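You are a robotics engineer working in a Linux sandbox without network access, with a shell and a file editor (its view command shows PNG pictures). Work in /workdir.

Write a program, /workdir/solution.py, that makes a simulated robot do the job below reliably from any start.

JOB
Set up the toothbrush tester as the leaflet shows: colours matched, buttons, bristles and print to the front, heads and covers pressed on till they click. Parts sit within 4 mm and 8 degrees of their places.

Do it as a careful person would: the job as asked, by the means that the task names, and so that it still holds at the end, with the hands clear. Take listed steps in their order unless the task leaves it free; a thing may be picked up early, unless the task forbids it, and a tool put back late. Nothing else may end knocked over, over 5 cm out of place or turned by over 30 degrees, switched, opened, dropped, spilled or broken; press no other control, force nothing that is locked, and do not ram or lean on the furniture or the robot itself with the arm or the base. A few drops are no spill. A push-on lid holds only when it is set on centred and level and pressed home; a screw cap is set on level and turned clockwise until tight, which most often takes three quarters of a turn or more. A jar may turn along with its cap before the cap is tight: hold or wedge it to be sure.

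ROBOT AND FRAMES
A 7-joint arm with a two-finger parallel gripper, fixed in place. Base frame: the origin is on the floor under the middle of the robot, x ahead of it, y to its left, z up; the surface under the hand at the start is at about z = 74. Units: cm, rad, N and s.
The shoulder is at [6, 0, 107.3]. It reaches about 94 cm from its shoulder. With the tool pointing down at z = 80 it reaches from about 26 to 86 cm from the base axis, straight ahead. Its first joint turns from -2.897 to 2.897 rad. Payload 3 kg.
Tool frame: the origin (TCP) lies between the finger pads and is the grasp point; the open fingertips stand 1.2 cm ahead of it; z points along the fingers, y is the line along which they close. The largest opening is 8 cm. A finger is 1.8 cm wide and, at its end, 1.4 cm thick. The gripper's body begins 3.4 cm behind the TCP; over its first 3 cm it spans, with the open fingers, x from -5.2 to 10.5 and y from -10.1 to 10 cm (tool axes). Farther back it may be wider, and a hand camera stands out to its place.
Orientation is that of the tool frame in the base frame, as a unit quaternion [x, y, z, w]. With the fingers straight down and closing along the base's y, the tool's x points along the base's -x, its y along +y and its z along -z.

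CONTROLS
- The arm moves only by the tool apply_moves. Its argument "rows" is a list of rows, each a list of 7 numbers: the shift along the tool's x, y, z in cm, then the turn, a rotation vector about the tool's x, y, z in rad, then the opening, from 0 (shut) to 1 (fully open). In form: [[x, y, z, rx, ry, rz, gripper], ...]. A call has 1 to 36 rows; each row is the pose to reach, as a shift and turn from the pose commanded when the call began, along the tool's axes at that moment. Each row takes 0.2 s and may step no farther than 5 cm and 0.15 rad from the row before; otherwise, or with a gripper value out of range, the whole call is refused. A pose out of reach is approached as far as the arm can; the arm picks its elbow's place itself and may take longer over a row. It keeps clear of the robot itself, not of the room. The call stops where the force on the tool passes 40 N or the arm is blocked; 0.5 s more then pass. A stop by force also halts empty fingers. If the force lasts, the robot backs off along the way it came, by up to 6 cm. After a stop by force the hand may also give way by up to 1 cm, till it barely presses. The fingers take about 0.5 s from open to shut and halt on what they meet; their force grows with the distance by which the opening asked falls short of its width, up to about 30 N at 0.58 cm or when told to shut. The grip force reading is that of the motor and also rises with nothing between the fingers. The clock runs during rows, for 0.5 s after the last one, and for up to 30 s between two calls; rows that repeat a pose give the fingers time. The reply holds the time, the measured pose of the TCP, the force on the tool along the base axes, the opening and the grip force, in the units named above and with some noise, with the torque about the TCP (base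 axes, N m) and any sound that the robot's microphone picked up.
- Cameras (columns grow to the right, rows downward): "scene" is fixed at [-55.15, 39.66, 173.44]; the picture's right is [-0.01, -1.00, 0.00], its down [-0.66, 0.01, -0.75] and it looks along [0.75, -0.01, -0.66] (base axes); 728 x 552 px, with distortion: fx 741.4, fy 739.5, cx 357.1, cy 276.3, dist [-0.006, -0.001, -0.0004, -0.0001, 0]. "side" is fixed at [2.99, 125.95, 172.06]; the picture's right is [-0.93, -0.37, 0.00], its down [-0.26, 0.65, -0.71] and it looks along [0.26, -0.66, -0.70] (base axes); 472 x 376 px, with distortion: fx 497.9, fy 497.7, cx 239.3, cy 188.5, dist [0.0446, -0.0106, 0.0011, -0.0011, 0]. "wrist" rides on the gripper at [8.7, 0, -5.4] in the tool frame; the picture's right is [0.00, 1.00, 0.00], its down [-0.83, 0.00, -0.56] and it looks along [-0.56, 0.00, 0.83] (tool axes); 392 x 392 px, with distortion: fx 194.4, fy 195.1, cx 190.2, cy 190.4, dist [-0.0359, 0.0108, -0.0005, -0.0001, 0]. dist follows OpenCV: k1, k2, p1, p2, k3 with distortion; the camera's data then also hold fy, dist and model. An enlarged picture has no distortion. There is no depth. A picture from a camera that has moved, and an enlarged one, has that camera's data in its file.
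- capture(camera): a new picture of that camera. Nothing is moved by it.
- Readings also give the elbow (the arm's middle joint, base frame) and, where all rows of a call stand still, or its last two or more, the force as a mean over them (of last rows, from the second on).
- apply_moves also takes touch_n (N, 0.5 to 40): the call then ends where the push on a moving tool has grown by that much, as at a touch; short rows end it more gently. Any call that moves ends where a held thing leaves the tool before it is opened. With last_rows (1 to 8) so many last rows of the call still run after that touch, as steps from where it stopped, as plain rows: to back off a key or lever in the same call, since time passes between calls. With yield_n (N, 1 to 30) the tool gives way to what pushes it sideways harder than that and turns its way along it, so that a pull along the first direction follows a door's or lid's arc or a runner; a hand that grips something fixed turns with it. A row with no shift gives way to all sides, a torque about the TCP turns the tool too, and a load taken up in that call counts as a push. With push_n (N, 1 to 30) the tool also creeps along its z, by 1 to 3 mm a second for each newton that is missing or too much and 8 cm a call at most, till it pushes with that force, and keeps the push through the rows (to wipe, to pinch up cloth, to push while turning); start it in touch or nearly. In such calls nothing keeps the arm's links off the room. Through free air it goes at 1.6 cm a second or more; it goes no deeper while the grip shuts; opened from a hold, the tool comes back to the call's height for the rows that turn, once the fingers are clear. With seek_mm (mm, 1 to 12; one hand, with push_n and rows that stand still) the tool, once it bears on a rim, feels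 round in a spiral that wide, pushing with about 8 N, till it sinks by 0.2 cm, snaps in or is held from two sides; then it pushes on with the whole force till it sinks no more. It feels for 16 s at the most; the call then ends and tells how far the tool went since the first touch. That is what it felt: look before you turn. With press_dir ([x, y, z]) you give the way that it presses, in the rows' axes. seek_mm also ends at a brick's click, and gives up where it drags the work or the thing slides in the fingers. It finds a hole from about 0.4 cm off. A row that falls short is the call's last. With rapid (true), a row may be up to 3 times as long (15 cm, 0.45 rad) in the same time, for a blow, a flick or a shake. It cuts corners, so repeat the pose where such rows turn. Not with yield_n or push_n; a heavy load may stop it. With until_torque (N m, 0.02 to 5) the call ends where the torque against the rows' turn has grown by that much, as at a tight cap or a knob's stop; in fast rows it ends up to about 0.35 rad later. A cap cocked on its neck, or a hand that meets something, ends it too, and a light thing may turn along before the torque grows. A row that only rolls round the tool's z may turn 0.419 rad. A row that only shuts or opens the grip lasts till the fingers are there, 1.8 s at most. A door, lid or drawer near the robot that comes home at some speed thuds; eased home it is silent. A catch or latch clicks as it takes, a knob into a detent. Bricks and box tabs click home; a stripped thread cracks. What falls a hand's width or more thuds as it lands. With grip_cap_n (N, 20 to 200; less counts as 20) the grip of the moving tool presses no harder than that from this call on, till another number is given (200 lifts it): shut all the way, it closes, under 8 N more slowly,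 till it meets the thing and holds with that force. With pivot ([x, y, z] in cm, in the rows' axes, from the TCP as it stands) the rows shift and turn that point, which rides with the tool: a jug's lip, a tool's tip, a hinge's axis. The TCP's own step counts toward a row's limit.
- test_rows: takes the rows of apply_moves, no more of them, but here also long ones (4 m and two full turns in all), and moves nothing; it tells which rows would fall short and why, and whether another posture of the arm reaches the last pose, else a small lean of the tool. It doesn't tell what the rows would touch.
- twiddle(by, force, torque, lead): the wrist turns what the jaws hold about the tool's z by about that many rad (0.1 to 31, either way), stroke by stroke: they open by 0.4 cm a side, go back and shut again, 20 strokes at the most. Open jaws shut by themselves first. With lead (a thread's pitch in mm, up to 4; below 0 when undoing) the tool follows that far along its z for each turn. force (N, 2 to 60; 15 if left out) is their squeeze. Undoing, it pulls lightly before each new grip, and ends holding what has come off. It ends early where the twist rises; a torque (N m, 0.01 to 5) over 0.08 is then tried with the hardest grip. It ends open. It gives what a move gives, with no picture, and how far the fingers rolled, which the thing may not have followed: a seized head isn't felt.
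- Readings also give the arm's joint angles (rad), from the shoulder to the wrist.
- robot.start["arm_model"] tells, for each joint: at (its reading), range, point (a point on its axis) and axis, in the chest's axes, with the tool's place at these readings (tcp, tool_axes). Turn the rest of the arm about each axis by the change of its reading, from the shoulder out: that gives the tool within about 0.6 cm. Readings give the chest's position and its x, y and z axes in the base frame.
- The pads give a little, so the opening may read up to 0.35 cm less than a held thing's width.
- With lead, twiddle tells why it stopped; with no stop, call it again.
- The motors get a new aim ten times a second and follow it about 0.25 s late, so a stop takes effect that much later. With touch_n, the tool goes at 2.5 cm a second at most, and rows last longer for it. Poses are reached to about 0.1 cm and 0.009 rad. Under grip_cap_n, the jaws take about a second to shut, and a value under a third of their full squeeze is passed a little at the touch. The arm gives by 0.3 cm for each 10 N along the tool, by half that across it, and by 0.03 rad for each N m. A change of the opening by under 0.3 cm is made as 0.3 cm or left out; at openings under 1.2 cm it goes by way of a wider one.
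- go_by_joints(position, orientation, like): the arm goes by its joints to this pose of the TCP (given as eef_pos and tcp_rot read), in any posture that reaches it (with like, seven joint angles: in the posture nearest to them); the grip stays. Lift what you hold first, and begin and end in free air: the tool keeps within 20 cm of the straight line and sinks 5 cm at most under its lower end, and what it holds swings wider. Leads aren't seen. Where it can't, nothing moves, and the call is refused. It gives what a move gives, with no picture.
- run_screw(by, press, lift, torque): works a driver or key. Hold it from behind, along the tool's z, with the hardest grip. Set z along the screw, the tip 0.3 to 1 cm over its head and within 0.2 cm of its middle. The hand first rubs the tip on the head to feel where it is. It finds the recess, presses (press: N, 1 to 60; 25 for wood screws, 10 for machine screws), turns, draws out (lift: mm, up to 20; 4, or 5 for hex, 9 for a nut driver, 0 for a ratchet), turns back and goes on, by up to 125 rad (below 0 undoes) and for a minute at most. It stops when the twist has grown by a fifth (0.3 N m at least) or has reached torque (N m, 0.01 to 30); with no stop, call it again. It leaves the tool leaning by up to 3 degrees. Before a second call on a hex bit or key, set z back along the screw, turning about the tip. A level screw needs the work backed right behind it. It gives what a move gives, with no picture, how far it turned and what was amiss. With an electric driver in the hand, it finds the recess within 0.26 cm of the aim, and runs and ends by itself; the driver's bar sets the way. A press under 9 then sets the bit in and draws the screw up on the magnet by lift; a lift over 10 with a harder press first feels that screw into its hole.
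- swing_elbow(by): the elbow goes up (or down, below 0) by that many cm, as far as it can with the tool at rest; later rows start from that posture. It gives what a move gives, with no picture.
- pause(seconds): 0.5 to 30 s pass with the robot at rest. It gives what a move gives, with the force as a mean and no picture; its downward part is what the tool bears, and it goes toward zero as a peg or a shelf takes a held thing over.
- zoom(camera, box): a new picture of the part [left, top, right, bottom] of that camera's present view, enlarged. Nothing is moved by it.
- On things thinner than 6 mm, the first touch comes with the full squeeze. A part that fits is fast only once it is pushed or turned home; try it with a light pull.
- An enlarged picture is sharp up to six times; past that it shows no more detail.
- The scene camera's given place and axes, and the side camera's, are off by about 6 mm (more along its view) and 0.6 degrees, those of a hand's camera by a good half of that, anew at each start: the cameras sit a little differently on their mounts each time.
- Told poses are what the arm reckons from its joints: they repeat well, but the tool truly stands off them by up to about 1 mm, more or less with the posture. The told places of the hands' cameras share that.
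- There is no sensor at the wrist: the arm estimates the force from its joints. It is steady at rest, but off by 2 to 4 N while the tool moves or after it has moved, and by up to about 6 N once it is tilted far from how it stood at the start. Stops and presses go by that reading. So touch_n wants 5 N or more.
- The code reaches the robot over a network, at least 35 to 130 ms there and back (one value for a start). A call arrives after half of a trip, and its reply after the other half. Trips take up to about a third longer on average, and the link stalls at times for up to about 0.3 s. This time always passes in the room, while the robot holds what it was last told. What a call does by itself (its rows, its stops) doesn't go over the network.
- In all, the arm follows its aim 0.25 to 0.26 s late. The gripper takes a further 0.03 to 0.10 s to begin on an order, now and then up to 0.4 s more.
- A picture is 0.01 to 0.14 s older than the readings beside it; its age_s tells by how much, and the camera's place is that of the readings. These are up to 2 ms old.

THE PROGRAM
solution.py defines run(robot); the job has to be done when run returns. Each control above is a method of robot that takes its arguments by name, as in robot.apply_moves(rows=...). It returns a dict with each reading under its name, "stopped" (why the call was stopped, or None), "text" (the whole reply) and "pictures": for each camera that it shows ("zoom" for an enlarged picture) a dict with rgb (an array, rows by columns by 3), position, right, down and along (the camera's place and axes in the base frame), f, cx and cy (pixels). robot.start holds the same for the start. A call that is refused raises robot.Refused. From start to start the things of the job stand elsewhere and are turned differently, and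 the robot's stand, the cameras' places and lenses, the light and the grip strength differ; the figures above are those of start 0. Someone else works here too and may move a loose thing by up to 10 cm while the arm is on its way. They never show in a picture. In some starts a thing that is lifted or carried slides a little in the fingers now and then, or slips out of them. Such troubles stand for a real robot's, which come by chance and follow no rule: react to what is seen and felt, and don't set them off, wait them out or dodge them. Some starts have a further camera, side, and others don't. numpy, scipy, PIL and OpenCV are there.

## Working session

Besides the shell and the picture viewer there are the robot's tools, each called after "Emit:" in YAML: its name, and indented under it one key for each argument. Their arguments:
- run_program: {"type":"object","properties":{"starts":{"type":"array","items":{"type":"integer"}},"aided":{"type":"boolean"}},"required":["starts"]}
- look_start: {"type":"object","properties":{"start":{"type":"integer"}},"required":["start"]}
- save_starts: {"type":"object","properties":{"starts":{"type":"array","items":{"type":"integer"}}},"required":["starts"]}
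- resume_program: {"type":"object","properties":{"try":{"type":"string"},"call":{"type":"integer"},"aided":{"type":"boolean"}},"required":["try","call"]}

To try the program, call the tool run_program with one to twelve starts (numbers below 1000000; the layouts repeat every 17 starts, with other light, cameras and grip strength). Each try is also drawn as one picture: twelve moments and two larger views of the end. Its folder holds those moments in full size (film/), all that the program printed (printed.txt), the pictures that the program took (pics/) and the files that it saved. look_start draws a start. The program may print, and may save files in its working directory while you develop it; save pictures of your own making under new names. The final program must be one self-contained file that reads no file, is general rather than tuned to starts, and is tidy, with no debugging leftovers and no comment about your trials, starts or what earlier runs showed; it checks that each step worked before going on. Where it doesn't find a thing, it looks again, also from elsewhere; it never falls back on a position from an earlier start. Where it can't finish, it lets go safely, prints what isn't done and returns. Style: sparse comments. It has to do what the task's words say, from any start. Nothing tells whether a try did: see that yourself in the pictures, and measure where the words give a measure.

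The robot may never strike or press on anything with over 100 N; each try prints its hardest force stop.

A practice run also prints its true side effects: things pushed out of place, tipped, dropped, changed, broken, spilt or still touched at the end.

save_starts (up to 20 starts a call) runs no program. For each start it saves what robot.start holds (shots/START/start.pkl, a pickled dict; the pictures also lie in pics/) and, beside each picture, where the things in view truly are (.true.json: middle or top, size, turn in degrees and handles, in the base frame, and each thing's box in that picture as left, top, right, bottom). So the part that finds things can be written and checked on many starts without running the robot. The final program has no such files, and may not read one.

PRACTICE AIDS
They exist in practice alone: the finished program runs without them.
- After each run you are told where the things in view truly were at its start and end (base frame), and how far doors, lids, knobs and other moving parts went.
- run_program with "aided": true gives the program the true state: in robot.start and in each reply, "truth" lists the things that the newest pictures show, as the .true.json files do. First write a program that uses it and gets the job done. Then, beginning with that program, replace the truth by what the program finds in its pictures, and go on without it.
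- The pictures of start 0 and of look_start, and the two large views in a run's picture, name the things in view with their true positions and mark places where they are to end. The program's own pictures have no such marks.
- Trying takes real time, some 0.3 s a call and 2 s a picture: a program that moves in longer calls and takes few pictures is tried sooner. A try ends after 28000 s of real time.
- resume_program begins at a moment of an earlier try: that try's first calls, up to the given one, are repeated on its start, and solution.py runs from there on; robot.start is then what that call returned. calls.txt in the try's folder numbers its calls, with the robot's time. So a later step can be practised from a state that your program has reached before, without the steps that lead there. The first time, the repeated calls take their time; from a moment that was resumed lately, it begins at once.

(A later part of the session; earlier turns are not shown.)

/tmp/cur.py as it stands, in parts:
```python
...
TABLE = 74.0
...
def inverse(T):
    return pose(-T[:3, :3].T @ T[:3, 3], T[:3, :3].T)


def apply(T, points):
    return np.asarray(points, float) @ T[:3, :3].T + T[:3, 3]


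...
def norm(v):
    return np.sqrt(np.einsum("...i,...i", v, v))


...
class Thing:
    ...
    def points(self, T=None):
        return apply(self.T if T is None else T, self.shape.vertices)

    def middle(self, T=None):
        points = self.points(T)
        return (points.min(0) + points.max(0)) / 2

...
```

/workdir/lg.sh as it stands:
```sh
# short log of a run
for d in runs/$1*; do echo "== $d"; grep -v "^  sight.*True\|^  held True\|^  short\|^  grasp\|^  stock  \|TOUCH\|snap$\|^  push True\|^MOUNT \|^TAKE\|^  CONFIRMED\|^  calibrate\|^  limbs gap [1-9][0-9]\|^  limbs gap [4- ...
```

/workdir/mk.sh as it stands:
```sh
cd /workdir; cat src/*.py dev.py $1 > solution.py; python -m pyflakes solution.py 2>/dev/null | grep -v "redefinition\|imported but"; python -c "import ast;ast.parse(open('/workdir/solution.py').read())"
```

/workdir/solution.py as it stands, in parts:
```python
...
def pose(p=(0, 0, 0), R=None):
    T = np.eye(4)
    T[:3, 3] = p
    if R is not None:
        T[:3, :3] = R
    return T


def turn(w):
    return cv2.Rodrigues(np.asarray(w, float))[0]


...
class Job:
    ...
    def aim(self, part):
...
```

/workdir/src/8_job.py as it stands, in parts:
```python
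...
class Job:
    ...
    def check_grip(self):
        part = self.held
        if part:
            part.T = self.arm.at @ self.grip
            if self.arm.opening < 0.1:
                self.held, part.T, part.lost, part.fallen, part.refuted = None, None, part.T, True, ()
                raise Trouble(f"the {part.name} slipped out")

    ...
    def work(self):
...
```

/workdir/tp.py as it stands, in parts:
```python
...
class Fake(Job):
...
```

```bash
cd /workdir && cat > tall.py <<'EOF'
# each part's way in each layout
from tp import *
class F2(Fake):
    def __init__(s,n):
        Fake.__init__(s,n); a=s.arm; f0=a.follow; s.way={}
        def follow(poses,**o):
            if s.held:
                for T in poses: s.way.setdefault(s.held,[]).append(T@s.grip)
            return f0(poses,**o)
        a.follow=follow
for n in map(int,sys.argv[1:]) if sys.argv[1:] else range(17):
    j=F2(n); o=io.StringIO(); P=inverse(j.plinth.T)
    with contextlib.redirect_stdout(o): j.work()
    out=[]
    for p,way in j.way.items():
        W=np.array([apply(P,p.middle(T)) for T in way]); low=np.array([p.points(T)[:,2].min()-TABLE for T in way])
        out.append('%s%d/%d/%d/%d'%(p.kind[:2] if p.kind!='head' else 'hd',len(W),norm(np.diff(W,axis=0)).sum(),low.max(),W[:,1].min()))
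    print(n,*out,o.getvalue().strip()[-10:],flush=True)
EOF
export OMP_NUM_THREADS=1 OPENBLAS_NUM_THREADS=1; (python tall.py 0 1 2 3 4 5 6 7 8 > /tmp/a.txt & python tall.py 9 10 11 12 13 14 15 16 > /tmp/b.txt; wait); cat /tmp/a.txt /tmp/b.txt
```

```text
0 cr69/55/13/-1 cr59/30/8/-17 cr66/54/12/-18 ha57/50/18/-6 ha55/41/10/-7 ha62/61/10/-7 hd82/83/21/-11 hd75/62/21/-10 hd74/60/21/-10 co98/79/26/-14 co93/81/26/-10 co71/55/26/-19 ca175/89/8/2  is set up
1 cr49/28/8/-15 cr47/30/8/-16 cr58/65/8/-8 ha59/53/18/-1 ha63/65/23/-1 ha70/84/23/-1 hd81/77/21/-10 hd77/60/21/-10 hd73/57/21/-10 co75/75/26/-13 co76/74/26/-19 co67/56/26/-16 ca192/121/8/-9  is set up
2 cr46/30/8/-15 cr52/48/12/-13 cr60/50/8/-1 ha58/52/18/-5 ha55/43/10/-7 ha62/62/10/-7 hd82/83/21/-12 hd77/60/21/-9 hd73/58/21/-10 co76/79/26/-17 co88/81/26/-10 co69/58/26/-19 ca175/92/8/0  is set up
3 cr78/41/10/-1 cr55/33/8/-17 cr49/39/12/-1 ha52/38/10/-5 ha62/61/10/-14 ha63/65/10/-7 hd84/87/21/-10 hd77/68/21/-10 hd76/65/21/-10 co78/77/26/-15 co88/79/26/-17 co71/52/26/-10 ca186/111/8/-12  is set up
4 cr58/62/18/-14 cr62/27/8/-13 cr84/90/18/-1 ha58/53/18/-4 ha56/45/10/-7 ha63/65/10/-7 hd83/85/21/-10 hd75/65/21/-10 hd75/63/21/-10 co103/70/26/-20 co90/70/26/-12 co78/59/26/-18 ca108/53/8/4  is set up
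5 cr45/28/8/-15 cr60/32/8/-1 cr64/50/10/-11 ha58/51/18/-1 ha56/44/10/-7 ha67/74/10/-15 hd83/80/21/-10 hd76/64/21/-10 hd75/60/21/-10 co72/61/26/-10 co77/73/26/-13 co68/52/26/-14 ca185/111/8/-12  is set up
6 cr50/41/8/-13 cr47/35/8/-17 cr45/28/8/-15 ha52/39/10/-1 ha64/67/23/-1 ha69/80/10/-15 hd85/89/21/-11 hd79/65/21/-10 hd78/64/21/-10 co80/66/26/-10 co91/70/26/-14 co70/54/26/-19 ca187/116/8/-12  is set up
7 cr44/27/8/-7 cr52/29/8/-1 cr51/33/8/-17 ha51/37/10/-1 ha61/61/21/-1 ha70/85/23/-1 hd82/83/21/-10 hd82/72/21/-10 hd75/62/21/-10 co79/75/26/-17 co79/87/26/-10 co79/49/26/-10 ca186/110/8/-12  is set up
8 cr54/26/8/-12 cr60/62/13/-9 ha105/64/10/-12 ha110/70/10/-12 ha115/89/10/-12 cr148/98/10/-12 hd82/80/21/-10 hd74/60/21/-10 hd73/58/21/-10 co76/75/26/-19 co101/77/26/-19 co71/52/26/-13 ca106/49/8/4  is set up
9 cr56/54/8/-15 cr53/34/8/-15 cr55/55/10/-1 ha51/36/10/-8 ha55/42/10/-7 ha61/60/10/-7 hd85/91/21/-10 hd83/69/21/-9 hd77/69/21/-10 co94/72/26/-18 co87/73/26/-10 co74/47/26/-18 ca186/115/8/-12  is set up
10 cr49/39/10/-9 cr60/64/8/-14 cr47/35/8/-14 ha51/36/10/-2 ha63/64/23/-1 ha68/76/10/-15 hd83/85/21/-10 hd80/65/21/-10 hd76/64/21/-10 co92/79/26/-16 co81/74/26/-12 co94/52/26/-14 ca105/45/8/4  is set up
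11 cr54/48/8/-8 cr60/28/8/-13 cr53/51/8/-3 ha51/37/10/-1 ha60/57/18/-1 ha69/82/23/-1 hd85/90/21/-10 hd79/73/21/-10 hd77/70/21/-10 co87/75/26/-11 co78/75/26/-12 co105/88/26/-10 ca186/113/8/-12  is set up
12 cr73/68/18/-7 cr60/44/12/-11 cr52/30/8/-16 ha54/39/13/-7 ha54/41/10/-7 ha61/59/10/-8 hd83/85/21/-10 hd77/69/21/-10 hd76/65/21/-10 co79/80/26/-14 co80/66/26/-17 co111/86/26/-10 ca184/108/8/-12  is set up
13 cr79/45/8/-14 cr55/57/8/-7 cr93/39/10/-1 ha51/35/10/-1 ha60/58/21/-1 ha69/82/23/-1 hd82/81/21/-10 hd79/63/21/-10 hd74/61/21/-10 co79/75/26/-19 co79/81/26/-19 co66/45/26/-10 ca206/111/8/-12  is set up
14 cr68/49/12/-16 cr45/28/8/-1 cr51/44/10/-1 ha57/49/18/-1 ha55/42/10/-8 ha64/66/10/-13 hd83/79/21/-10 hd76/64/21/-10 hd75/60/21/-10 co79/78/26/-15 co77/87/26/-12 co78/48/26/-17 ca184/106/8/-12  is set up
15 cr51/42/8/-10 cr56/48/12/-1 cr69/40/8/-13 ha51/35/10/-4 ha60/57/10/-15 ha62/62/10/-7 hd83/83/21/-10 hd76/64/21/-10 hd75/62/21/-10 co74/76/26/-15 co81/86/26/-10 co72/59/26/-18 ca183/106/8/-12  is set up
16 cr119/69/10/-17 cr47/26/8/-1 cr50/31/8/-14 ha50/34/10/-5 ha55/42/10/-7 ha61/60/10/-7 hd84/86/21/-10 hd77/65/21/-10 hd76/64/21/-10 co77/63/26/-11 co76/72/26/-13 co69/47/26/-18 ca208/181/27/-12  is set up
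```

```bash
cd /workdir && for r in 022 023 024 025 026 028 030 031 032 033 039; do for d in runs/${r}_*; do f=$d/out.txt; [ -f $f ] || f=$d/printed.txt; s=$(grep "slipped out" $f | sed 's/the //; s/ slipped out//' | tr '\n' ','); e=$(grep -c "is set up" $f); [ -n "$s" -o "$e" = 0 ] && echo "$d ok=$e $s"; done; done; ls runs | cut -c1-3 | uniq -c | tail -20 | tr '\n' ' '
```

```text
runs/022_start170 ok=0 cradle,teal cover,teal cover,
runs/022_start171 ok=0 black cover,
runs/022_start175 ok=0 teal cover,
runs/022_start177 ok=0 
runs/022_start180 ok=1 cradle,
runs/022_start185 ok=0 pink handle,black cover,black cover,
runs/023_start201 ok=1 teal cover,pink cover,black cover,
runs/023_start202 ok=0 teal cover,pink cover,pink cover,
runs/023_start204 ok=0 teal cover,pink cover,
runs/023_start205 ok=0 teal cover,pink cover,black cover,card,
runs/023_start207 ok=0 teal cover,pink cover,black cover,
runs/023_start210 ok=1 teal cover,teal cover,pink cover,black cover,
runs/023_start213 ok=0 teal cover,pink cover,black cover,
runs/023_start215 ok=1 teal cover,pink cover,black cover,
runs/024_start221 ok=0 cradle,pink handle,black head,
runs/024_start222 ok=0 cradle,black handle,black handle,pink head,
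runs/024_start223 ok=0 cradle,cradle,black handle,teal head,
runs/024_start224 ok=0 cradle,teal handle,teal head,
runs/024_start225 ok=0 cradle,pink handle,black head,
runs/024_start226 ok=0 cradle,teal handle,pink head,
runs/024_start227 ok=0 cradle,teal handle,black head,
runs/024_start228 ok=0 cradle,cradle,teal handle,teal handle,teal head,
runs/025_start239 ok=1 black cover,
runs/025_start247 ok=0 cradle,pink cover,pink cover,pink cover,card,
runs/025_start249 ok=1 black cover,
runs/026_start247 ok=0 
runs/028_start250 ok=0 
runs/030_start302 ok=0 cradle,pink head,card,
runs/030_start307 ok=1 cradle,card,
runs/031_start317 ok=1 black cover,
runs/033_start1010 ok=1 teal cover,
runs/033_start1014 ok=0 teal cover,teal cover,black cover,
runs/033_start1015 ok=0 teal cover,teal cover,black cover,card,
runs/039_start401 ok=0 card,
runs/039_start404 ok=1 cradle,teal cover,teal cover,
      1 020       6 021      12 022       8 023       8 024      12 025       1 026       8 027       1 028       5 029       9 030       8 031      10 032       7 033       6 034       6 035       8 036       6 037       6 038       8 039 
```

```bash
cd /workdir && cat xd.py; for f in xd[0-9].py; do echo "--- $f"; cat $f; done; cat st.py | head -30
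```

```text
# forced drops (my own opening of the fingers), to test the recoveries
def meddle(S,k):
    j=S['job']; p=j.held
    if 'plan' not in S:
        rng=np.random.default_rng(int(abs(j.arm.at[:3,3]).sum()*1000+abs(j.eye.lens['f'])*1000)); S['plan']=PLAN(rng); print('PLAN',S['plan'])
    if not p or len(k)>1 or len(k['rows'])<2: return
    for item in S['plan']:
        idx,h=item
        if j.table.parts[idx] is not p: continue
        goal=j.goal(p)
        for i,r in enumerate(k['rows']):
            T=j.arm.aim@pose(r[:3],turn(r[3:6]))@j.grip; z=p.points(T)[:,2].min()-TABLE
            if (z>h if h else norm(T[:2,3]-goal[:2,3])<1.5 and T[2,3]>goal[2,3]+1.5):
                rows=k['rows'][:30]; 
                if len(k['rows'])>30: return
                rows=[list(x) for x in rows]+[list(rows[-1]) for _ in range(max(0,i+7-len(rows)))]
                for x in rows[i:i+3]: x[6]=min(1,(j.arm.opening+2)/8)
                k['rows']=rows[:36]; S['plan'].remove(item); print(f"FORCED DROP {p.name} h {h} at uv {S['uv'](T[:3,3])}"); return
--- xd1.py
def PLAN(rng): return [(i,[0,int(rng.uniform(8,27)),int(rng.uniform(15,27))][rng.integers(3)]) for i in (9,10,11)]
--- xd2.py
def PLAN(rng): return [(int(rng.integers(3)),[0,3.5,4.4][rng.integers(3)]),(3+int(rng.integers(3)),[0,4,6,8][rng.integers(4)]),(6+int(rng.integers(3)),[0,5,9,15][rng.integers(4)])]
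def experiment(robot):
    j=Job(robot)
    for p in j.table.parts[9:]: p.tries=TRIES
    j.work()
--- xd3.py
def PLAN(rng): return [(12,[0,5,7,10][rng.integers(4)])]
--- xd4.py
def PLAN(rng): return [(i,[3.5,4.2,int(rng.uniform(8,14))][rng.integers(3)]) for i in (9,10,11)]
--- xd5.py
def PLAN(rng): return [(int(rng.integers(6)),[5,9][rng.integers(2)]),(6+int(rng.integers(3)),[9,13,18,0][rng.integers(4)]),(9+int(rng.integers(3)),[4.2,9,0][rng.integers(3)])]
--- xd6.py
def PLAN(rng): return [(6,[13,18][rng.integers(2)]),(7,18),(8,[18,0][rng.integers(2)]),(9+int(rng.integers(3)),13)]
import sys; sys.path.insert(0,'/workdir')
from tp import *
def state(d,which=0,kind='head'):
    V,F,m=load2(d); n=int(d.split('start')[-1])%17; j=Fake(n); t=j.table; del t.bare
    fs=[i for i,f in enumerate(F) if tuple(f['slack'])==(1,1,0.2,0.02,0.02,0.1) and f['kind']==kind]
    f=F[fs[which]]; O=others_of(f)
    for th in [t.plinth,t.leaflet,*t.holders.values(),*t.parts]:
        c=[o for o in O if (o.kind,o.ink)==(th.kind,th.ink)]; th.T=c[0].T if c else None
        if c: O.remove(c[0])
    p=[x for x in t.parts if (x.kind,x.ink)==(f['kind'],f['ink'])][0]; p.T=f['T0']; p.fallen=True
    for x in t.parts[:t.parts.index(p)]: x.done=True
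    wide=[v for v in V[:f['views'][0]] if v.f<200][-5:]; t.views=wide; t.find_edge(); t.settle([V[k] for k in f['views']],p)
    j.arm.at=j.arm.aim=V[f['views'][-1]].at; return j,p,V
if __name__=='__main__':
  for d in ('runs/035_start340','runs/035_start341'):
    j,p,V=state(d,1); P=j.planner; iv=inverse(j.plinth.T)
    print(d,'mid',apply(iv,p.middle()),'axis',iv[:3,:3]@p.T[:3,2],'takes',len(P.takes(p)))
    print([(o.name,apply(iv,o.middle())[:2].round()) for o in j.table.known(p) if norm(o.middle()-p.middle())<25])
    top,ways=P.ways_apart(p); print('top',apply(iv,top),'ways',[iv[:3,:3]@w for w in ways])
    print([int(j.table.bears(p,shifted(p.T,w))) for w in lathe((0,4.5))[::2]], P.way_out(p))
    print('route',j.route(p,P.takes(p)))
```

```bash
cd /workdir && cat > xd7.py <<'EOF'

# forced card drop (my own opening of the fingers) after a random number of carrying rows
def meddle(S,k):
    j=S['job']; p=j.held
    if 'left' not in S:
        rng=np.random.default_rng(int(abs(j.arm.at[:3,3]).sum()*1000+abs(j.eye.lens['f'])*1000)); S['left']=int(rng.integers(8,85)); print('PLAN',S['left'])
    if not p or p.kind!='card' or len(k)>1 or len(k['rows'])<2 or S['left']<0 or len(k['rows'])>30: return
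    for i,r in enumerate(k['rows']):
        T=j.arm.aim@pose(r[:3],turn(r[3:6]))@j.grip; z=p.points(T)[:,2].min()-TABLE
        if z<3.2: continue
        S['left']-=1
        if S['left']<0:
            rows=[list(x) for x in k['rows']]; rows+=[list(rows[-1]) for _ in range(max(0,i+7-len(rows)))]
            for x in rows[i:i+3]: x[6]=min(1,(j.arm.opening+2)/8)
            k['rows']=rows[:36]; print(f"FORCED DROP {p.name} z {z:.1f} at uv {S['uv'](T[:3,3])}"); return
EOF
sh mk.sh xd7.py
```

```text
(no output)
```

Emit:
run_program:
  starts: [408,409,410,411,412,413,414,415]
  aided: true

```text
start 408: the program ran to its end; ended at 708 s after 426 calls; force stops 0; side effects: none; picture: runs/040_start408/film.png
truly, at the start (base frame, cm): brush cradle middle [19.9, 72.7, 75.6], turned 100.0 degrees; teal toothbrush handle middle [16.9, 53.7, 82.0], turned -41.0 degrees; brush cradle middle [27.2, 28.5, 75.6], turned -135.0 degrees; pink toothbrush handle middle [21.6, 49.6, 82.0], turned -41.0 degrees; brush cradle middle [14.1, 39.4, 75.6], turned -120.0 degrees; black toothbrush handle middle [12.2, 57.8, 82.0], turned -41.0 degrees; back card middle [68.6, 30.7, 81.4], turned -39.0 degrees; teal brush head middle [58.0, 12.2, 78.7], turned -44.0 degrees; teal head cover middle [49.8, 9.8, 75.0], turned 73.0 degrees; pink brush head middle [50.0, 19.8, 78.7], turned -44.0 degrees; pink head cover middle [62.7, 8.3, 75.0], turned -60.0 degrees; black brush head middle [54.0, 16.0, 78.7], turned -44.0 degrees; black head cover middle [36.6, 16.0, 75.0], turned -72.0 degrees; head holder middle [54.1, 16.1, 75.3], turned -44.0 degrees; tester plinth middle [40.0, 40.0, 75.5], turned -45.0 degrees; poster holder middle [68.6, 30.7, 75.3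], turned -39.0 degrees
truly, at the end (base frame, cm): brush cradle middle [39.1, 39.1, 77.9], turned 135.0 degrees; teal toothbrush handle middle [33.6, 44.6, 85.9], turned -45.0 degrees; brush cradle middle [33.6, 44.6, 77.9], turned -45.0 degrees; pink toothbrush handle middle [39.1, 39.1, 85.9], turned -45.0 degrees; brush cradle middle [44.7, 33.6, 77.9], turned 135.0 degrees; black toothbrush handle middle [44.7, 33.6, 85.9], turned -45.0 degrees; back card middle [43.1, 43.0, 82.2], turned -45.0 degrees; teal brush head middle [33.5, 44.5, 95.0], turned -44.0 degrees; teal head cover middle [33.4, 44.4, 97.6], turned 136.0 degrees; pink brush head middle [39.0, 39.1, 95.0], turned -45.0 degrees; pink head cover middle [38.9, 38.9, 97.6], turned 45.0 degrees; black brush head middle [44.6, 33.5, 95.0], turned -45.0 degrees; black head cover middle [44.4, 33.4, 97.6], turned -45.0 degrees; head holder middle [54.1, 16.1, 75.3], turned -44.0 degrees; poster holder middle [68.6, 30.7, 75.3], turned -39.0 degrees

start 409: the program ran to its end; ended at 1550 s after 897 calls; force stops 0; side effects: none; picture: runs/040_start409/film.png
truly, at the start (base frame, cm): brush cradle middle [26.0, 39.2, 75.6], turned 178.0 degrees; teal toothbrush handle middle [25.7, 72.6, 82.0], turned -65.0 degrees; brush cradle middle [32.7, 31.5, 75.6], turned -11.0 degrees; pink toothbrush handle middle [28.3, 67.0, 82.0], turned -65.0 degrees; brush cradle middle [5.8, 75.8, 75.6], turned 61.0 degrees; black toothbrush handle middle [23.0, 78.2, 82.0], turned -65.0 degrees; back card middle [64.8, 40.4, 81.4], turned -42.0 degrees; teal brush head middle [55.1, 22.1, 78.7], turned -56.0 degrees; teal head cover middle [47.9, 19.5, 75.0], turned -46.0 degrees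; pink brush head middle [49.0, 31.2, 78.7], turned -56.0 degrees; pink head cover middle [45.7, 14.5, 75.0], turned -27.0 degrees; black brush head middle [52.0, 26.6, 78.7], turned -56.0 degrees; black head cover middle [41.2, 22.1, 75.0], turned -47.0 degrees; head holder middle [52.1, 26.7, 75.3], turned -56.0 degrees
truly, at the end (base frame, cm): brush cradle middle [33.6, 51.7, 77.9], turned 135.0 degrees; teal toothbrush handle middle [33.6, 51.7, 85.9], turned -45.0 degrees; brush cradle middle [39.1, 46.2, 77.9], turned -45.0 degrees; pink toothbrush handle middle [39.0, 46.2, 85.9], turned -45.0 degrees; brush cradle middle [44.6, 40.7, 77.9], turned 135.0 degrees; black toothbrush handle middle [44.6, 40.6, 85.9], turned -45.0 degrees; back card middle [43.0, 50.1, 82.2], turned -45.0 degrees; teal brush head middle [33.5, 51.7, 95.0], turned -45.0 degrees; teal head cover middle [33.4, 51.5, 97.6], turned 45.0 degrees; pink brush head middle [17.2, -0.5, 5.3], turned -151.0 degrees; pink head cover middle [45.7, 14.5, 75.0], turned -27.0 degrees; black brush head middle [44.5, 40.6, 95.0], turned -45.0 degrees; black head cover middle [44.4, 40.4, 97.6], turned -45.0 degrees; head holder middle [52.1, 26.7, 75.3], turned -56.0 degrees; poster holder middle [64.8, 40.4, 75.3], turned -42.0 degrees

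start 410: the program ran to its end; ended at 747 s after 437 calls; force stops 0; side effects: none; picture: runs/040_start410/film.png
truly, at the start (base frame, cm): brush cradle middle [30.2, 21.1, 75.6], turned -73.0 degrees; teal toothbrush handle middle [16.1, 48.9, 82.0], turned -43.0 degrees; brush cradle middle [15.3, 39.0, 75.6], turned -44.0 degrees; pink toothbrush handle middle [20.7, 44.7, 82.0], turned -43.0 degrees; brush cradle middle [30.7, 60.2, 75.6], turned 50.0 degrees; black toothbrush handle middle [11.6, 53.1, 82.0], turned -43.0 degrees; back card middle [71.0, 19.3, 81.4], turned -37.0 degrees; teal brush head middle [56.5, 4.6, 78.7], turned -48.0 degrees; teal head cover middle [45.7, 2.5, 75.0], turned -43.0 degrees; pink brush head middle [49.1, 12.7, 78.7], turned -48.0 degrees; pink head cover middle [56.7, 13.7, 75.0], turned -10.0 degrees; black brush head middle [52.8, 8.6, 78.7], turned -48.0 degrees; black head cover middle [38.4, 6.6, 75.0], turned -34.0 degrees; head holder middle [52.9, 8.7, 75.3], turned -48.0 degrees
truly, at the end (base frame, cm): brush cradle middle [39.1, 32.1, 77.9], turned -45.0 degrees; teal toothbrush handle middle [33.6, 37.6, 85.9], turned -45.0 degrees; brush cradle middle [44.6, 26.5, 77.9], turned -45.0 degrees; pink toothbrush handle middle [39.1, 32.1, 85.9], turned -45.0 degrees; brush cradle middle [33.6, 37.6, 77.9], turned 135.0 degrees; black toothbrush handle middle [44.6, 26.5, 85.9], turned -45.0 degrees; back card middle [43.4, 36.3, 82.2], turned -45.0 degrees; teal brush head middle [33.5, 37.5, 95.0], turned -45.0 degrees; teal head cover middle [33.3, 37.4, 97.6], turned -45.0 degrees; pink brush head middle [39.0, 32.0, 95.0], turned -45.0 degrees; pink head cover middle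 [38.9, 31.9, 97.6], turned 46.0 degrees; black brush head middle [44.5, 26.4, 95.0], turned -45.0 degrees; black head cover middle [44.4, 26.3, 97.6], turned 135.0 degrees; head holder middle [52.9, 8.7, 75.3], turned -48.0 degrees; poster holder middle [71.0, 19.3, 75.3], turned -37.0 degrees

start 411: the program ran to its end; ended at 728 s after 429 calls; force stops 0; side effects: none; picture: runs/040_start411/film.png
truly, at the start (base frame, cm): brush cradle middle [21.1, 67.0, 75.6], turned -18.0 degrees; teal toothbrush handle middle [10.1, 61.7, 82.0], turned -31.0 degrees; brush cradle middle [12.5, 36.1, 75.6], turned 62.0 degrees; pink toothbrush handle middle [15.4, 58.6, 82.0], turned -31.0 degrees; brush cradle middle [41.9, 49.3, 75.6], turned 150.0 degrees; black toothbrush handle middle [4.8, 64.9, 82.0], turned -31.0 degrees; back card middle [58.1, 28.9, 81.4], turned -18.0 degrees; teal brush head middle [54.8, 13.8, 78.7], turned -46.0 degrees; teal head cover middle [40.8, 10.8, 75.0], turned 145.0 degrees; pink brush head middle [47.1, 21.8, 78.7], turned -46.0 degrees; pink head cover middle [44.5, 4.1, 75.0], turned -24.0 degrees; black brush head middle [50.9, 17.8, 78.7], turned -46.0 degrees; black head cover middle [40.0, 17.6, 75.0], turned -65.0 degrees; handle holder middle [10.1, 61.7, 75.7], turned -31.0 degrees; tester plinth middle [32.9, 40.0, 75.5], turned -45.0 degrees; leaflet middle [46.4, 67.4, 87.3], turned -46.0 degrees
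truly, at the end (base frame, cm): brush cradle middle [32.1, 39.1, 77.9], turned 135.0 degrees; teal toothbrush handle middle [26.5, 44.7, 85.9], turned -45.0 degrees; brush cradle middle [37.5, 33.7, 77.9], turned 135.0 degrees; pink toothbrush handle middle [32.1, 39.2, 85.9], turned -45.0 degrees; brush cradle middle [26.5, 44.6, 77.9], turned 135.0 degrees; black toothbrush handle middle [37.5, 33.7, 85.9], turned -45.0 degrees; back card middle [36.3, 43.4, 82.2], turned -45.0 degrees; teal brush head middle [26.4, 44.6, 95.0], turned -45.0 degrees; teal head cover middle [26.3, 44.5, 97.6], turned 135.0 degrees; pink brush head middle [32.0, 39.1, 95.0], turned -45.0 degrees; pink head cover middle [31.8, 38.9, 97.6], turned 45.0 degrees; black brush head middle [37.5, 33.6, 95.0], turned -45.0 degrees; black head cover middle [37.3, 33.5, 97.6], turned -45.0 degrees; head holder middle [51.1, 17.9, 75.3], turned -46.0 degrees; poster holder middle [58.1, 28.9, 75.3], turned -18.0 degrees

start 412: the program ran to its end; ended at 1620 s after 890 calls; force stops 0; side effects: none; picture: runs/040_start412/film.png
truly, at the start (base frame, cm): brush cradle middle [3.2, 56.3, 75.6], turned -7.0 degrees; teal toothbrush handle middle [12.3, 60.8, 82.0], turned -55.0 degrees; brush cradle middle [30.3, 30.6, 75.6], turned -149.0 degrees; pink toothbrush handle middle [15.9, 55.7, 82.0], turned -55.0 degrees; brush cradle middle [0.5, 76.6, 75.6], turned 164.0 degrees; black toothbrush handle middle [8.8, 65.9, 82.0], turned -55.0 degrees; back card middle [68.6, 27.5, 81.4], turned -52.0 degrees; teal brush head middle [57.1, 18.1, 78.7], turned -37.0 degrees; teal head cover middle [32.3, 19.3, 75.0], turned -42.0 degrees; pink brush head middle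 [48.3, 24.7, 78.7], turned -37.0 degrees; pink head cover middle [48.1, 14.4, 75.0], turned -139.0 degrees; black brush head middle [52.7, 21.4, 78.7], turned -37.0 degrees; black head cover middle [36.7, 16.6, 75.0], turned -13.0 degrees; handle holder middle [12.3, 60.8, 75.7], turned -55.0 degrees
truly, at the end (base frame, cm): brush cradle middle [41.0, 37.1, 77.9], turned -45.0 degrees; teal toothbrush handle middle [30.0, 48.2, 85.9], turned -45.0 degrees; brush cradle middle [30.0, 48.2, 77.9], turned -45.0 degrees; pink toothbrush handle middle [35.6, 42.7, 85.9], turned -45.0 degrees; brush cradle middle [35.6, 42.7, 77.9], turned 135.0 degrees; black toothbrush handle middle [41.0, 37.2, 85.9], turned -45.0 degrees; back card middle [52.9, 37.5, 76.1], turned -92.0 degrees; teal brush head middle [29.9, 48.2, 95.0], turned -45.0 degrees; teal head cover middle [29.8, 48.0, 97.6], turned -45.0 degrees; pink brush head middle [35.5, 42.6, 95.0], turned -45.0 degrees; pink head cover middle [35.4, 42.5, 97.6], turned -135.0 degrees; black brush head middle [40.9, 37.1, 95.0], turned -46.0 degrees; black head cover middle [40.8, 36.9, 97.6], turned -46.0 degrees; head holder middle [52.8, 21.5, 75.3], turned -37.0 degrees; poster holder middle [68.9, 27.4, 75.3], turned -53.0 degrees

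start 413: the program ran to its end; ended at 690 s after 416 calls; force stops 0; side effects: none; picture: runs/040_start413/film.png
truly, at the start (base frame, cm): brush cradle middle [28.6, 43.5, 75.6], turned 115.0 degrees; teal toothbrush handle middle [29.3, 68.3, 82.0], turned -58.0 degrees; brush cradle middle [54.3, 62.2, 75.6], turned 39.0 degrees; pink toothbrush handle middle [32.6, 63.0, 82.0], turned -58.0 degrees; brush cradle middle [23.2, 53.9, 75.6], turned 82.0 degrees; black toothbrush handle middle [26.0, 73.5, 82.0], turned -58.0 degrees; back card middle [77.6, 29.0, 81.4], turned -56.0 degrees; teal brush head middle [64.4, 19.2, 78.7], turned -58.0 degrees; teal head cover middle [49.8, 30.0, 75.0], turned -26.0 degrees; pink brush head middle [58.6, 28.6, 78.7], turned -58.0 degrees; pink head cover middle [59.7, 15.2, 75.0], turned -20.0 degrees; black brush head middle [61.5, 23.9, 78.7], turned -58.0 degrees; black head cover middle [49.0, 24.8, 75.0], turned -49.0 degrees; tester plinth middle [47.0, 47.0, 75.5], turned -45.0 degrees; handle holder middle [29.3, 68.3, 75.7], turned -58.0 degrees; head holder middle [61.6, 24.0, 75.3], turned -58.0 degrees
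truly, at the end (base frame, cm): brush cradle middle [46.2, 46.2, 77.9], turned 135.0 degrees; teal toothbrush handle middle [40.7, 51.8, 85.9], turned -45.0 degrees; brush cradle middle [40.7, 51.7, 77.9], turned 135.0 degrees; pink toothbrush handle middle [46.2, 46.3, 85.9], turned -45.0 degrees; brush cradle middle [51.7, 40.7, 77.9], turned 135.0 degrees; black toothbrush handle middle [51.7, 40.7, 85.9], turned -45.0 degrees; back card middle [50.1, 50.1, 82.2], turned -45.0 degrees; teal brush head middle [40.6, 51.7, 95.0], turned -45.0 degrees; teal head cover middle [40.5, 51.6, 97.6], turned -45.0 degrees; pink brush head middle [46.1, 46.2, 95.0], turned -45.0 degrees; pink head cover middle [46.0, 46.0, 97.6], turned 45.0 degrees; black brush head middle [51.6, 40.7, 95.0], turned -45.0 degrees; black head cover middle [51.5, 40.5, 97.6], turned 45.0 degrees; head holder middle [61.6, 23.9, 75.3], turned -58.0 degrees; poster holder middle [77.6, 29.0, 75.3], turned -56.0 degrees

start 414: the program ran to its end; ended at 1336 s after 747 calls; force stops 0; side effects: none; picture: runs/040_start414/film.png
truly, at the start (base frame, cm): brush cradle middle [7.4, 61.0, 75.6], turned -22.0 degrees; teal toothbrush handle middle [23.4, 74.4, 82.0], turned -49.0 degrees; brush cradle middle [17.9, 44.2, 75.6], turned 169.0 degrees; pink toothbrush handle middle [27.5, 69.8, 82.0], turned -49.0 degrees; brush cradle middle [34.6, 30.2, 75.6], turned 159.0 degrees; black toothbrush handle middle [19.3, 79.1, 82.0], turned -49.0 degrees; back card middle [67.2, 30.0, 81.4], turned -39.0 degrees; teal brush head middle [62.2, 21.6, 78.7], turned -19.0 degrees; teal head cover middle [46.3, 31.1, 75.0], turned -75.0 degrees; pink brush head middle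 [51.8, 25.2, 78.7], turned -19.0 degrees; pink head cover middle [49.4, 17.3, 75.0], turned -140.0 degrees; black brush head middle [57.0, 23.4, 78.7], turned -19.0 degrees; black head cover middle [35.8, 23.4, 75.0], turned -20.0 degrees; tester plinth middle [40.0, 47.0, 75.5], turned -45.0 degrees; head holder middle [57.0, 23.5, 75.3], turned -19.0 degrees; poster holder middle [67.2, 30.0, 75.3], turned -39.0 degrees
truly, at the end (base frame, cm): brush cradle middle [44.6, 40.7, 77.9], turned -45.0 degrees; teal toothbrush handle middle [33.6, 51.7, 85.9], turned -45.0 degrees; brush cradle middle [39.1, 46.2, 77.9], turned -45.0 degrees; pink toothbrush handle middle [39.1, 46.2, 85.9], turned -45.0 degrees; brush cradle middle [33.6, 51.7, 77.9], turned 135.0 degrees; black toothbrush handle middle [44.6, 40.7, 85.9], turned -45.0 degrees; back card middle [43.4, 50.4, 82.2], turned -45.0 degrees; teal brush head middle [33.5, 51.7, 95.0], turned -45.0 degrees; teal head cover middle [33.4, 51.5, 97.6], turned -135.0 degrees; pink brush head middle [39.0, 46.1, 95.0], turned -45.0 degrees; pink head cover middle [38.9, 46.0, 97.6], turned -136.0 degrees; black brush head middle [44.5, 40.7, 95.0], turned -45.0 degrees; black head cover middle [44.4, 40.5, 97.6], turned -45.0 degrees; head holder middle [57.1, 23.4, 75.3], turned -19.0 degrees; poster holder middle [67.2, 30.0, 75.3], turned -39.0 degrees

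start 415: the program ran to its end; ended at 665 s after 416 calls; force stops 0; side effects: none; picture: runs/040_start415/film.png
truly, at the start (base frame, cm): brush cradle middle [20.8, 55.2, 75.6], turned -33.0 degrees; teal toothbrush handle middle [27.6, 74.1, 82.0], turned -48.0 degrees; brush cradle middle [42.9, 61.6, 75.6], turned -116.0 degrees; pink toothbrush handle middle [31.8, 69.4, 82.0], turned -48.0 degrees; brush cradle middle [26.4, 35.1, 75.6], turned -98.0 degrees; black toothbrush handle middle [23.5, 78.7, 82.0], turned -48.0 degrees; back card middle [69.8, 32.0, 81.4], turned -26.0 degrees; teal brush head middle [59.4, 23.3, 78.7], turned -49.0 degrees; teal head cover middle [42.0, 19.6, 75.0], turned -16.0 degrees; pink brush head middle [52.2, 31.6, 78.7], turned -49.0 degrees; pink head cover middle [66.4, 18.5, 75.0], turned -57.0 degrees; black brush head middle [55.8, 27.5, 78.7], turned -49.0 degrees; black head cover middle [45.4, 27.1, 75.0], turned -65.0 degrees; tester plinth middle [40.0, 47.0, 75.5], turned -45.0 degrees
truly, at the end (base frame, cm): brush cradle middle [44.6, 40.7, 77.9], turned -45.0 degrees; teal toothbrush handle middle [33.6, 51.6, 85.9], turned -45.0 degrees; brush cradle middle [33.6, 51.7, 77.9], turned -45.0 degrees; pink toothbrush handle middle [39.2, 46.2, 85.9], turned -45.0 degrees; brush cradle middle [39.1, 46.2, 77.9], turned -45.0 degrees; black toothbrush handle middle [44.6, 40.7, 85.9], turned -45.0 degrees; back card middle [43.1, 50.1, 82.2], turned -45.0 degrees; teal brush head middle [33.5, 51.6, 95.0], turned -45.0 degrees; teal head cover middle [33.4, 51.4, 97.6], turned -46.0 degrees; pink brush head middle [39.1, 46.1, 95.0], turned -45.0 degrees; pink head cover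 middle [39.0, 46.0, 97.6], turned -135.0 degrees; black brush head middle [44.5, 40.6, 95.0], turned -45.0 degrees; black head cover middle [44.3, 40.5, 97.6], turned -135.0 degrees; head holder middle [55.9, 27.5, 75.3], turned -49.0 degrees; poster holder middle [69.8, 31.9, 75.3], turned -26.0 degrees
```

```bash
cd /workdir; grep -H "PLAN\|FORCED" runs/040_*/out.txt; sh lg.sh 040_start409 200 45; sh lg.sh 040_start412 200 70
```

```text
runs/040_start408/out.txt:PLAN 20
runs/040_start408/out.txt:FORCED DROP card z 4.9 at uv [20.4  4.8 13.2]
runs/040_start409/out.txt:PLAN 84
runs/040_start410/out.txt:PLAN 82
runs/040_start411/out.txt:PLAN 77
runs/040_start412/out.txt:PLAN 13
runs/040_start412/out.txt:FORCED DROP card z 8.9 at uv [15.2  7.7  9.6]
runs/040_start413/out.txt:PLAN 68
runs/040_start414/out.txt:PLAN 34
runs/040_start414/out.txt:FORCED DROP card z 9.0 at uv [ 36.1 -15.    9. ]
runs/040_start415/out.txt:PLAN 75
== runs/040_start409
PLAN 84
   [73] {} uv [ 1.8 -5.6 10.8] F [-1.3, 1.0, 1.9] op 0.0 in row 9: the held thing left the tool thud
the cradle slipped out
SURVEY call 73
   [257] {} uv [ -0.1 -10.2  26.4] F [-0.9, -0.5, 0.4] op 0.0 in row 9: the held thing left the tool thud
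the pink head slipped out
SURVEY call 257
   !! pink brush head [16.6, 16.6, 76.2] 143.0 -> [17.2, -0.5, 5.3] -151.0 tilt 90 uv [ 17.4 -49.7 -68.8]
   [258] {} uv [ -0.1 -10.3  29.4] F [-0.8, -1.0, -1.7] op 0.0  thud, thud
  stock pink head None share 1.00 v81
  stock pink head None; pink cover err [ 0.41 -0.52  0.05] yaw 44.5 tilt 0.0/0 share 1.00 v85
the pink head was not found
SURVEY call 287
  stock pink head err [29.01 15.46 73.36] yaw 110.6 tilt 0.0/90; pink cover None share 1.00 v90
  stock pink head err [28.76 15.05 73.36] yaw 79.0 tilt 0.0/90; pink cover None share 1.00 v94
  sight pink head False err [28.76 15.05 73.36] yaw 79.0 tilt 0.0/90 share 0.20 v95
the pink head is not where it seemed to be
SURVEY call 329
  stock pink head err [27.74 16.66 73.36] yaw 110.6 tilt 0.0/90; pink cover err [0.72 0.22 0.05] yaw 27.0 tilt 0.0/0 share 1.00 v103
  sight pink head False err [27.74 16.66 73.36] yaw 110.6 tilt 0.0/90 share 0.32 v104
the pink head is not where it seemed to be
SURVEY call 359
  stock pink head None share 1.00 v112
  stock pink head None share 1.00 v116
the pink head was not found
SURVEY call 388
  stock pink head err [28.62 15.44 72.16] yaw 151.0 tilt 0.0/90; pink cover None share 1.00 v121
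  stock pink head err [28.64 14.84 72.16] yaw 166.0 tilt 0.0/90; pink cover None share 1.00 v125
the pink head is not where it seemed to be
SURVEY call 428
  stock pink head None share 1.00 v133
  stock pink head None share 1.00 v137
the pink head was not found
SURVEY call 458
  stock pink head err [28.86 15.31 73.36] yaw 110.6 tilt 0.0/90; pink cover None share 1.00 v142
  stock pink head err [28.64 14.86 73.36] yaw 110.6 tilt 0.0/90; pink cover None share 1.00 v146
  sight pink head False err [28.64 14.86 73.36] yaw 110.6 tilt 0.0/90 share 0.20 v147
the pink head is not where it seemed to be
SURVEY call 500
  stock pink head err [27.96 16.66 73.36] yaw 110.6 tilt 0.0/90 share 1.00 v155
  sight pink head False err [27.96 16.66 73.36] yaw 110.6 tilt 0.0/90 share 0.09 v156
the pink head is not where it seemed to be
SURVEY call 530
  stock pink head None share 1.00 v164
  stock pink head None share 1.00 v168
== runs/040_start412
PLAN 13
   [49] {} uv [-0.1 -8.9 10.9] F [-0.8, -0.4, -0.9] op 0.0 in row 12: the held thing left the tool 
the cradle slipped out
SURVEY call 49
FORCED DROP card z 8.9 at uv [15.2  7.7  9.6]
the card slipped out
SURVEY call 408
  examined err [-0.04  0.04 -0.12] yaw -0.3 tilt 72.1/73 up [0.   0.95 0.31] uv [12.4 10.3  2.1] share 0.96 v120
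FREE card call 435 t 713.2
DRAG card call 435 t 713.2
   !! back card [52.5, 42.0, 76.2] -88.0 -> [52.6, 38.3, 76.2] -88.0 tilt 73 uv [15.2  7.9  2.3]
the card had to be slid, and wants a new look
SURVEY call 442
  stock card err [ 0.59 -0.12 -0.18] yaw 178.0 tilt 74.5/72 share 1.00 v125
  examined err [-0.06  0.03 -0.08] yaw -0.1 tilt 71.8/72 up [0.   0.95 0.31] uv [15.2  7.5  2.2] share 0.98 v128
FREE card call 471 t 781.0
DRAG card call 471 t 781.0
   !! back card [52.6, 38.1, 76.2] -88.0 -> [52.7, 41.9, 76.2] -91.0 tilt 76 uv [12.8 10.5  2.3]
the card had to be slid, and wants a new look
SURVEY call 478
  examined err [-0.1  -0.01 -0.12] yaw 0.1 tilt 72.1/73 up [0.   0.95 0.31] uv [12.6 10.3  2.1] share 0.98 v136
FREE card call 507 t 849.2
DRAG card call 507 t 849.2
   !! back card [52.6, 41.9, 76.3] -90.0 -> [52.7, 38.1, 76.1] -90.0 tilt 73 uv [15.4  7.8  2.2]
the card had to be slid, and wants a new look
SURVEY call 514
there is no way to withdraw
  examined err [-0.08  0.06 -0.12] yaw -0.1 tilt 72.2/73 up [0.   0.95 0.31] uv [15.5  7.5  2.1] share 0.97 v144
FREE card call 544 t 922.8
DRAG card call 544 t 922.8
   !! back card [52.6, 37.9, 76.2] -90.0 -> [52.7, 41.8, 76.1] -90.0 tilt 73 uv [12.8 10.4  2.2]
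the card had to be slid, and wants a new look
SURVEY call 551
  examined err [-0.12 -0.01 -0.14] yaw -0.3 tilt 72.4/73 up [0.   0.95 0.3 ] uv [12.7 10.4  2.1] share 0.95 v152
FREE card call 578 t 990.4
DRAG card call 578 t 990.4
   !! back card [52.7, 41.9, 76.2] -90.0 -> [52.8, 38.0, 76.1] -90.0 tilt 73 uv [15.6  7.8  2.2]
the card had to be slid, and wants a new look
SURVEY call 585
  examined err [-0.09 -0.02 -0.13] yaw 0.6 tilt 72.4/73 up [0.   0.95 0.3 ] uv [15.5  7.6  2.1] share 0.97 v160
FREE card call 614 t 1061.8
DRAG card call 614 t 1061.8
   !! back card [52.8, 37.8, 76.1] -92.0 -> [52.9, 41.7, 76.2] -92.0 tilt 75 uv [13.  10.5  2.3]
the card had to be slid, and wants a new look
SURVEY call 621
  examined err [-0.1  -0.   -0.14] yaw 0.4 tilt 72.4/73 up [0.   0.95 0.3 ] uv [12.8 10.4  2.1] share 0.95 v168
FREE card call 649 t 1130.2
DRAG card call 649 t 1130.2
   !! back card [52.8, 41.8, 76.1] -92.0 -> [52.8, 37.9, 76.1] -91.0 tilt 73 uv [15.7  7.7  2.2]
the card had to be slid, and wants a new look
SURVEY call 656
  examined err [-0.12 -0.02 -0.03] yaw -0.3 tilt 72.5/73 up [0.   0.95 0.3 ] uv [15.7  7.5  2.1] share 0.97 v176
FREE card call 686 t 1203.7
DRAG card call 686 t 1203.7
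   !! back card [52.8, 37.8, 76.1] -93.0 -> [53.0, 41.6, 76.1] -94.0 tilt 73 uv [13.2 10.5  2.2]
the card had to be slid, and wants a new look
SURVEY call 693
  examined err [-0.09 -0.03 -0.12] yaw 0.2 tilt 72.3/73 up [-0.    0.95  0.3 ] uv [12.9 10.3  2.1] share 0.98 v184
FREE card call 721 t 1276.3
DRAG card call 721 t 1276.3
   !! back card [52.9, 41.6, 76.2] -94.0 -> [52.9, 37.9, 76.1] -92.0 tilt 73 uv [15.7  7.8  2.2]
the card had to be slid, and wants a new look
SURVEY call 728
  examined err [-0.04  0.01 -0.07] yaw -0.4 tilt 72.6/73 up [0.   0.95 0.3 ] uv [15.8  7.5  2.1] share 0.97 v192
FREE card call 757 t 1346.6
DRAG card call 757 t 1346.6
   !! back card [53.0, 37.7, 76.1] -93.0 -> [53.2, 41.4, 76.1] -95.0 tilt 74 uv [13.5 10.5  2.2]
the card had to be slid, and wants a new look
SURVEY call 764
  examined err [-0.13 -0.01 -0.14] yaw -0.1 tilt 72.6/73 up [0.   0.95 0.3 ] uv [13.2 10.3  2.1] share 0.98 v200
```

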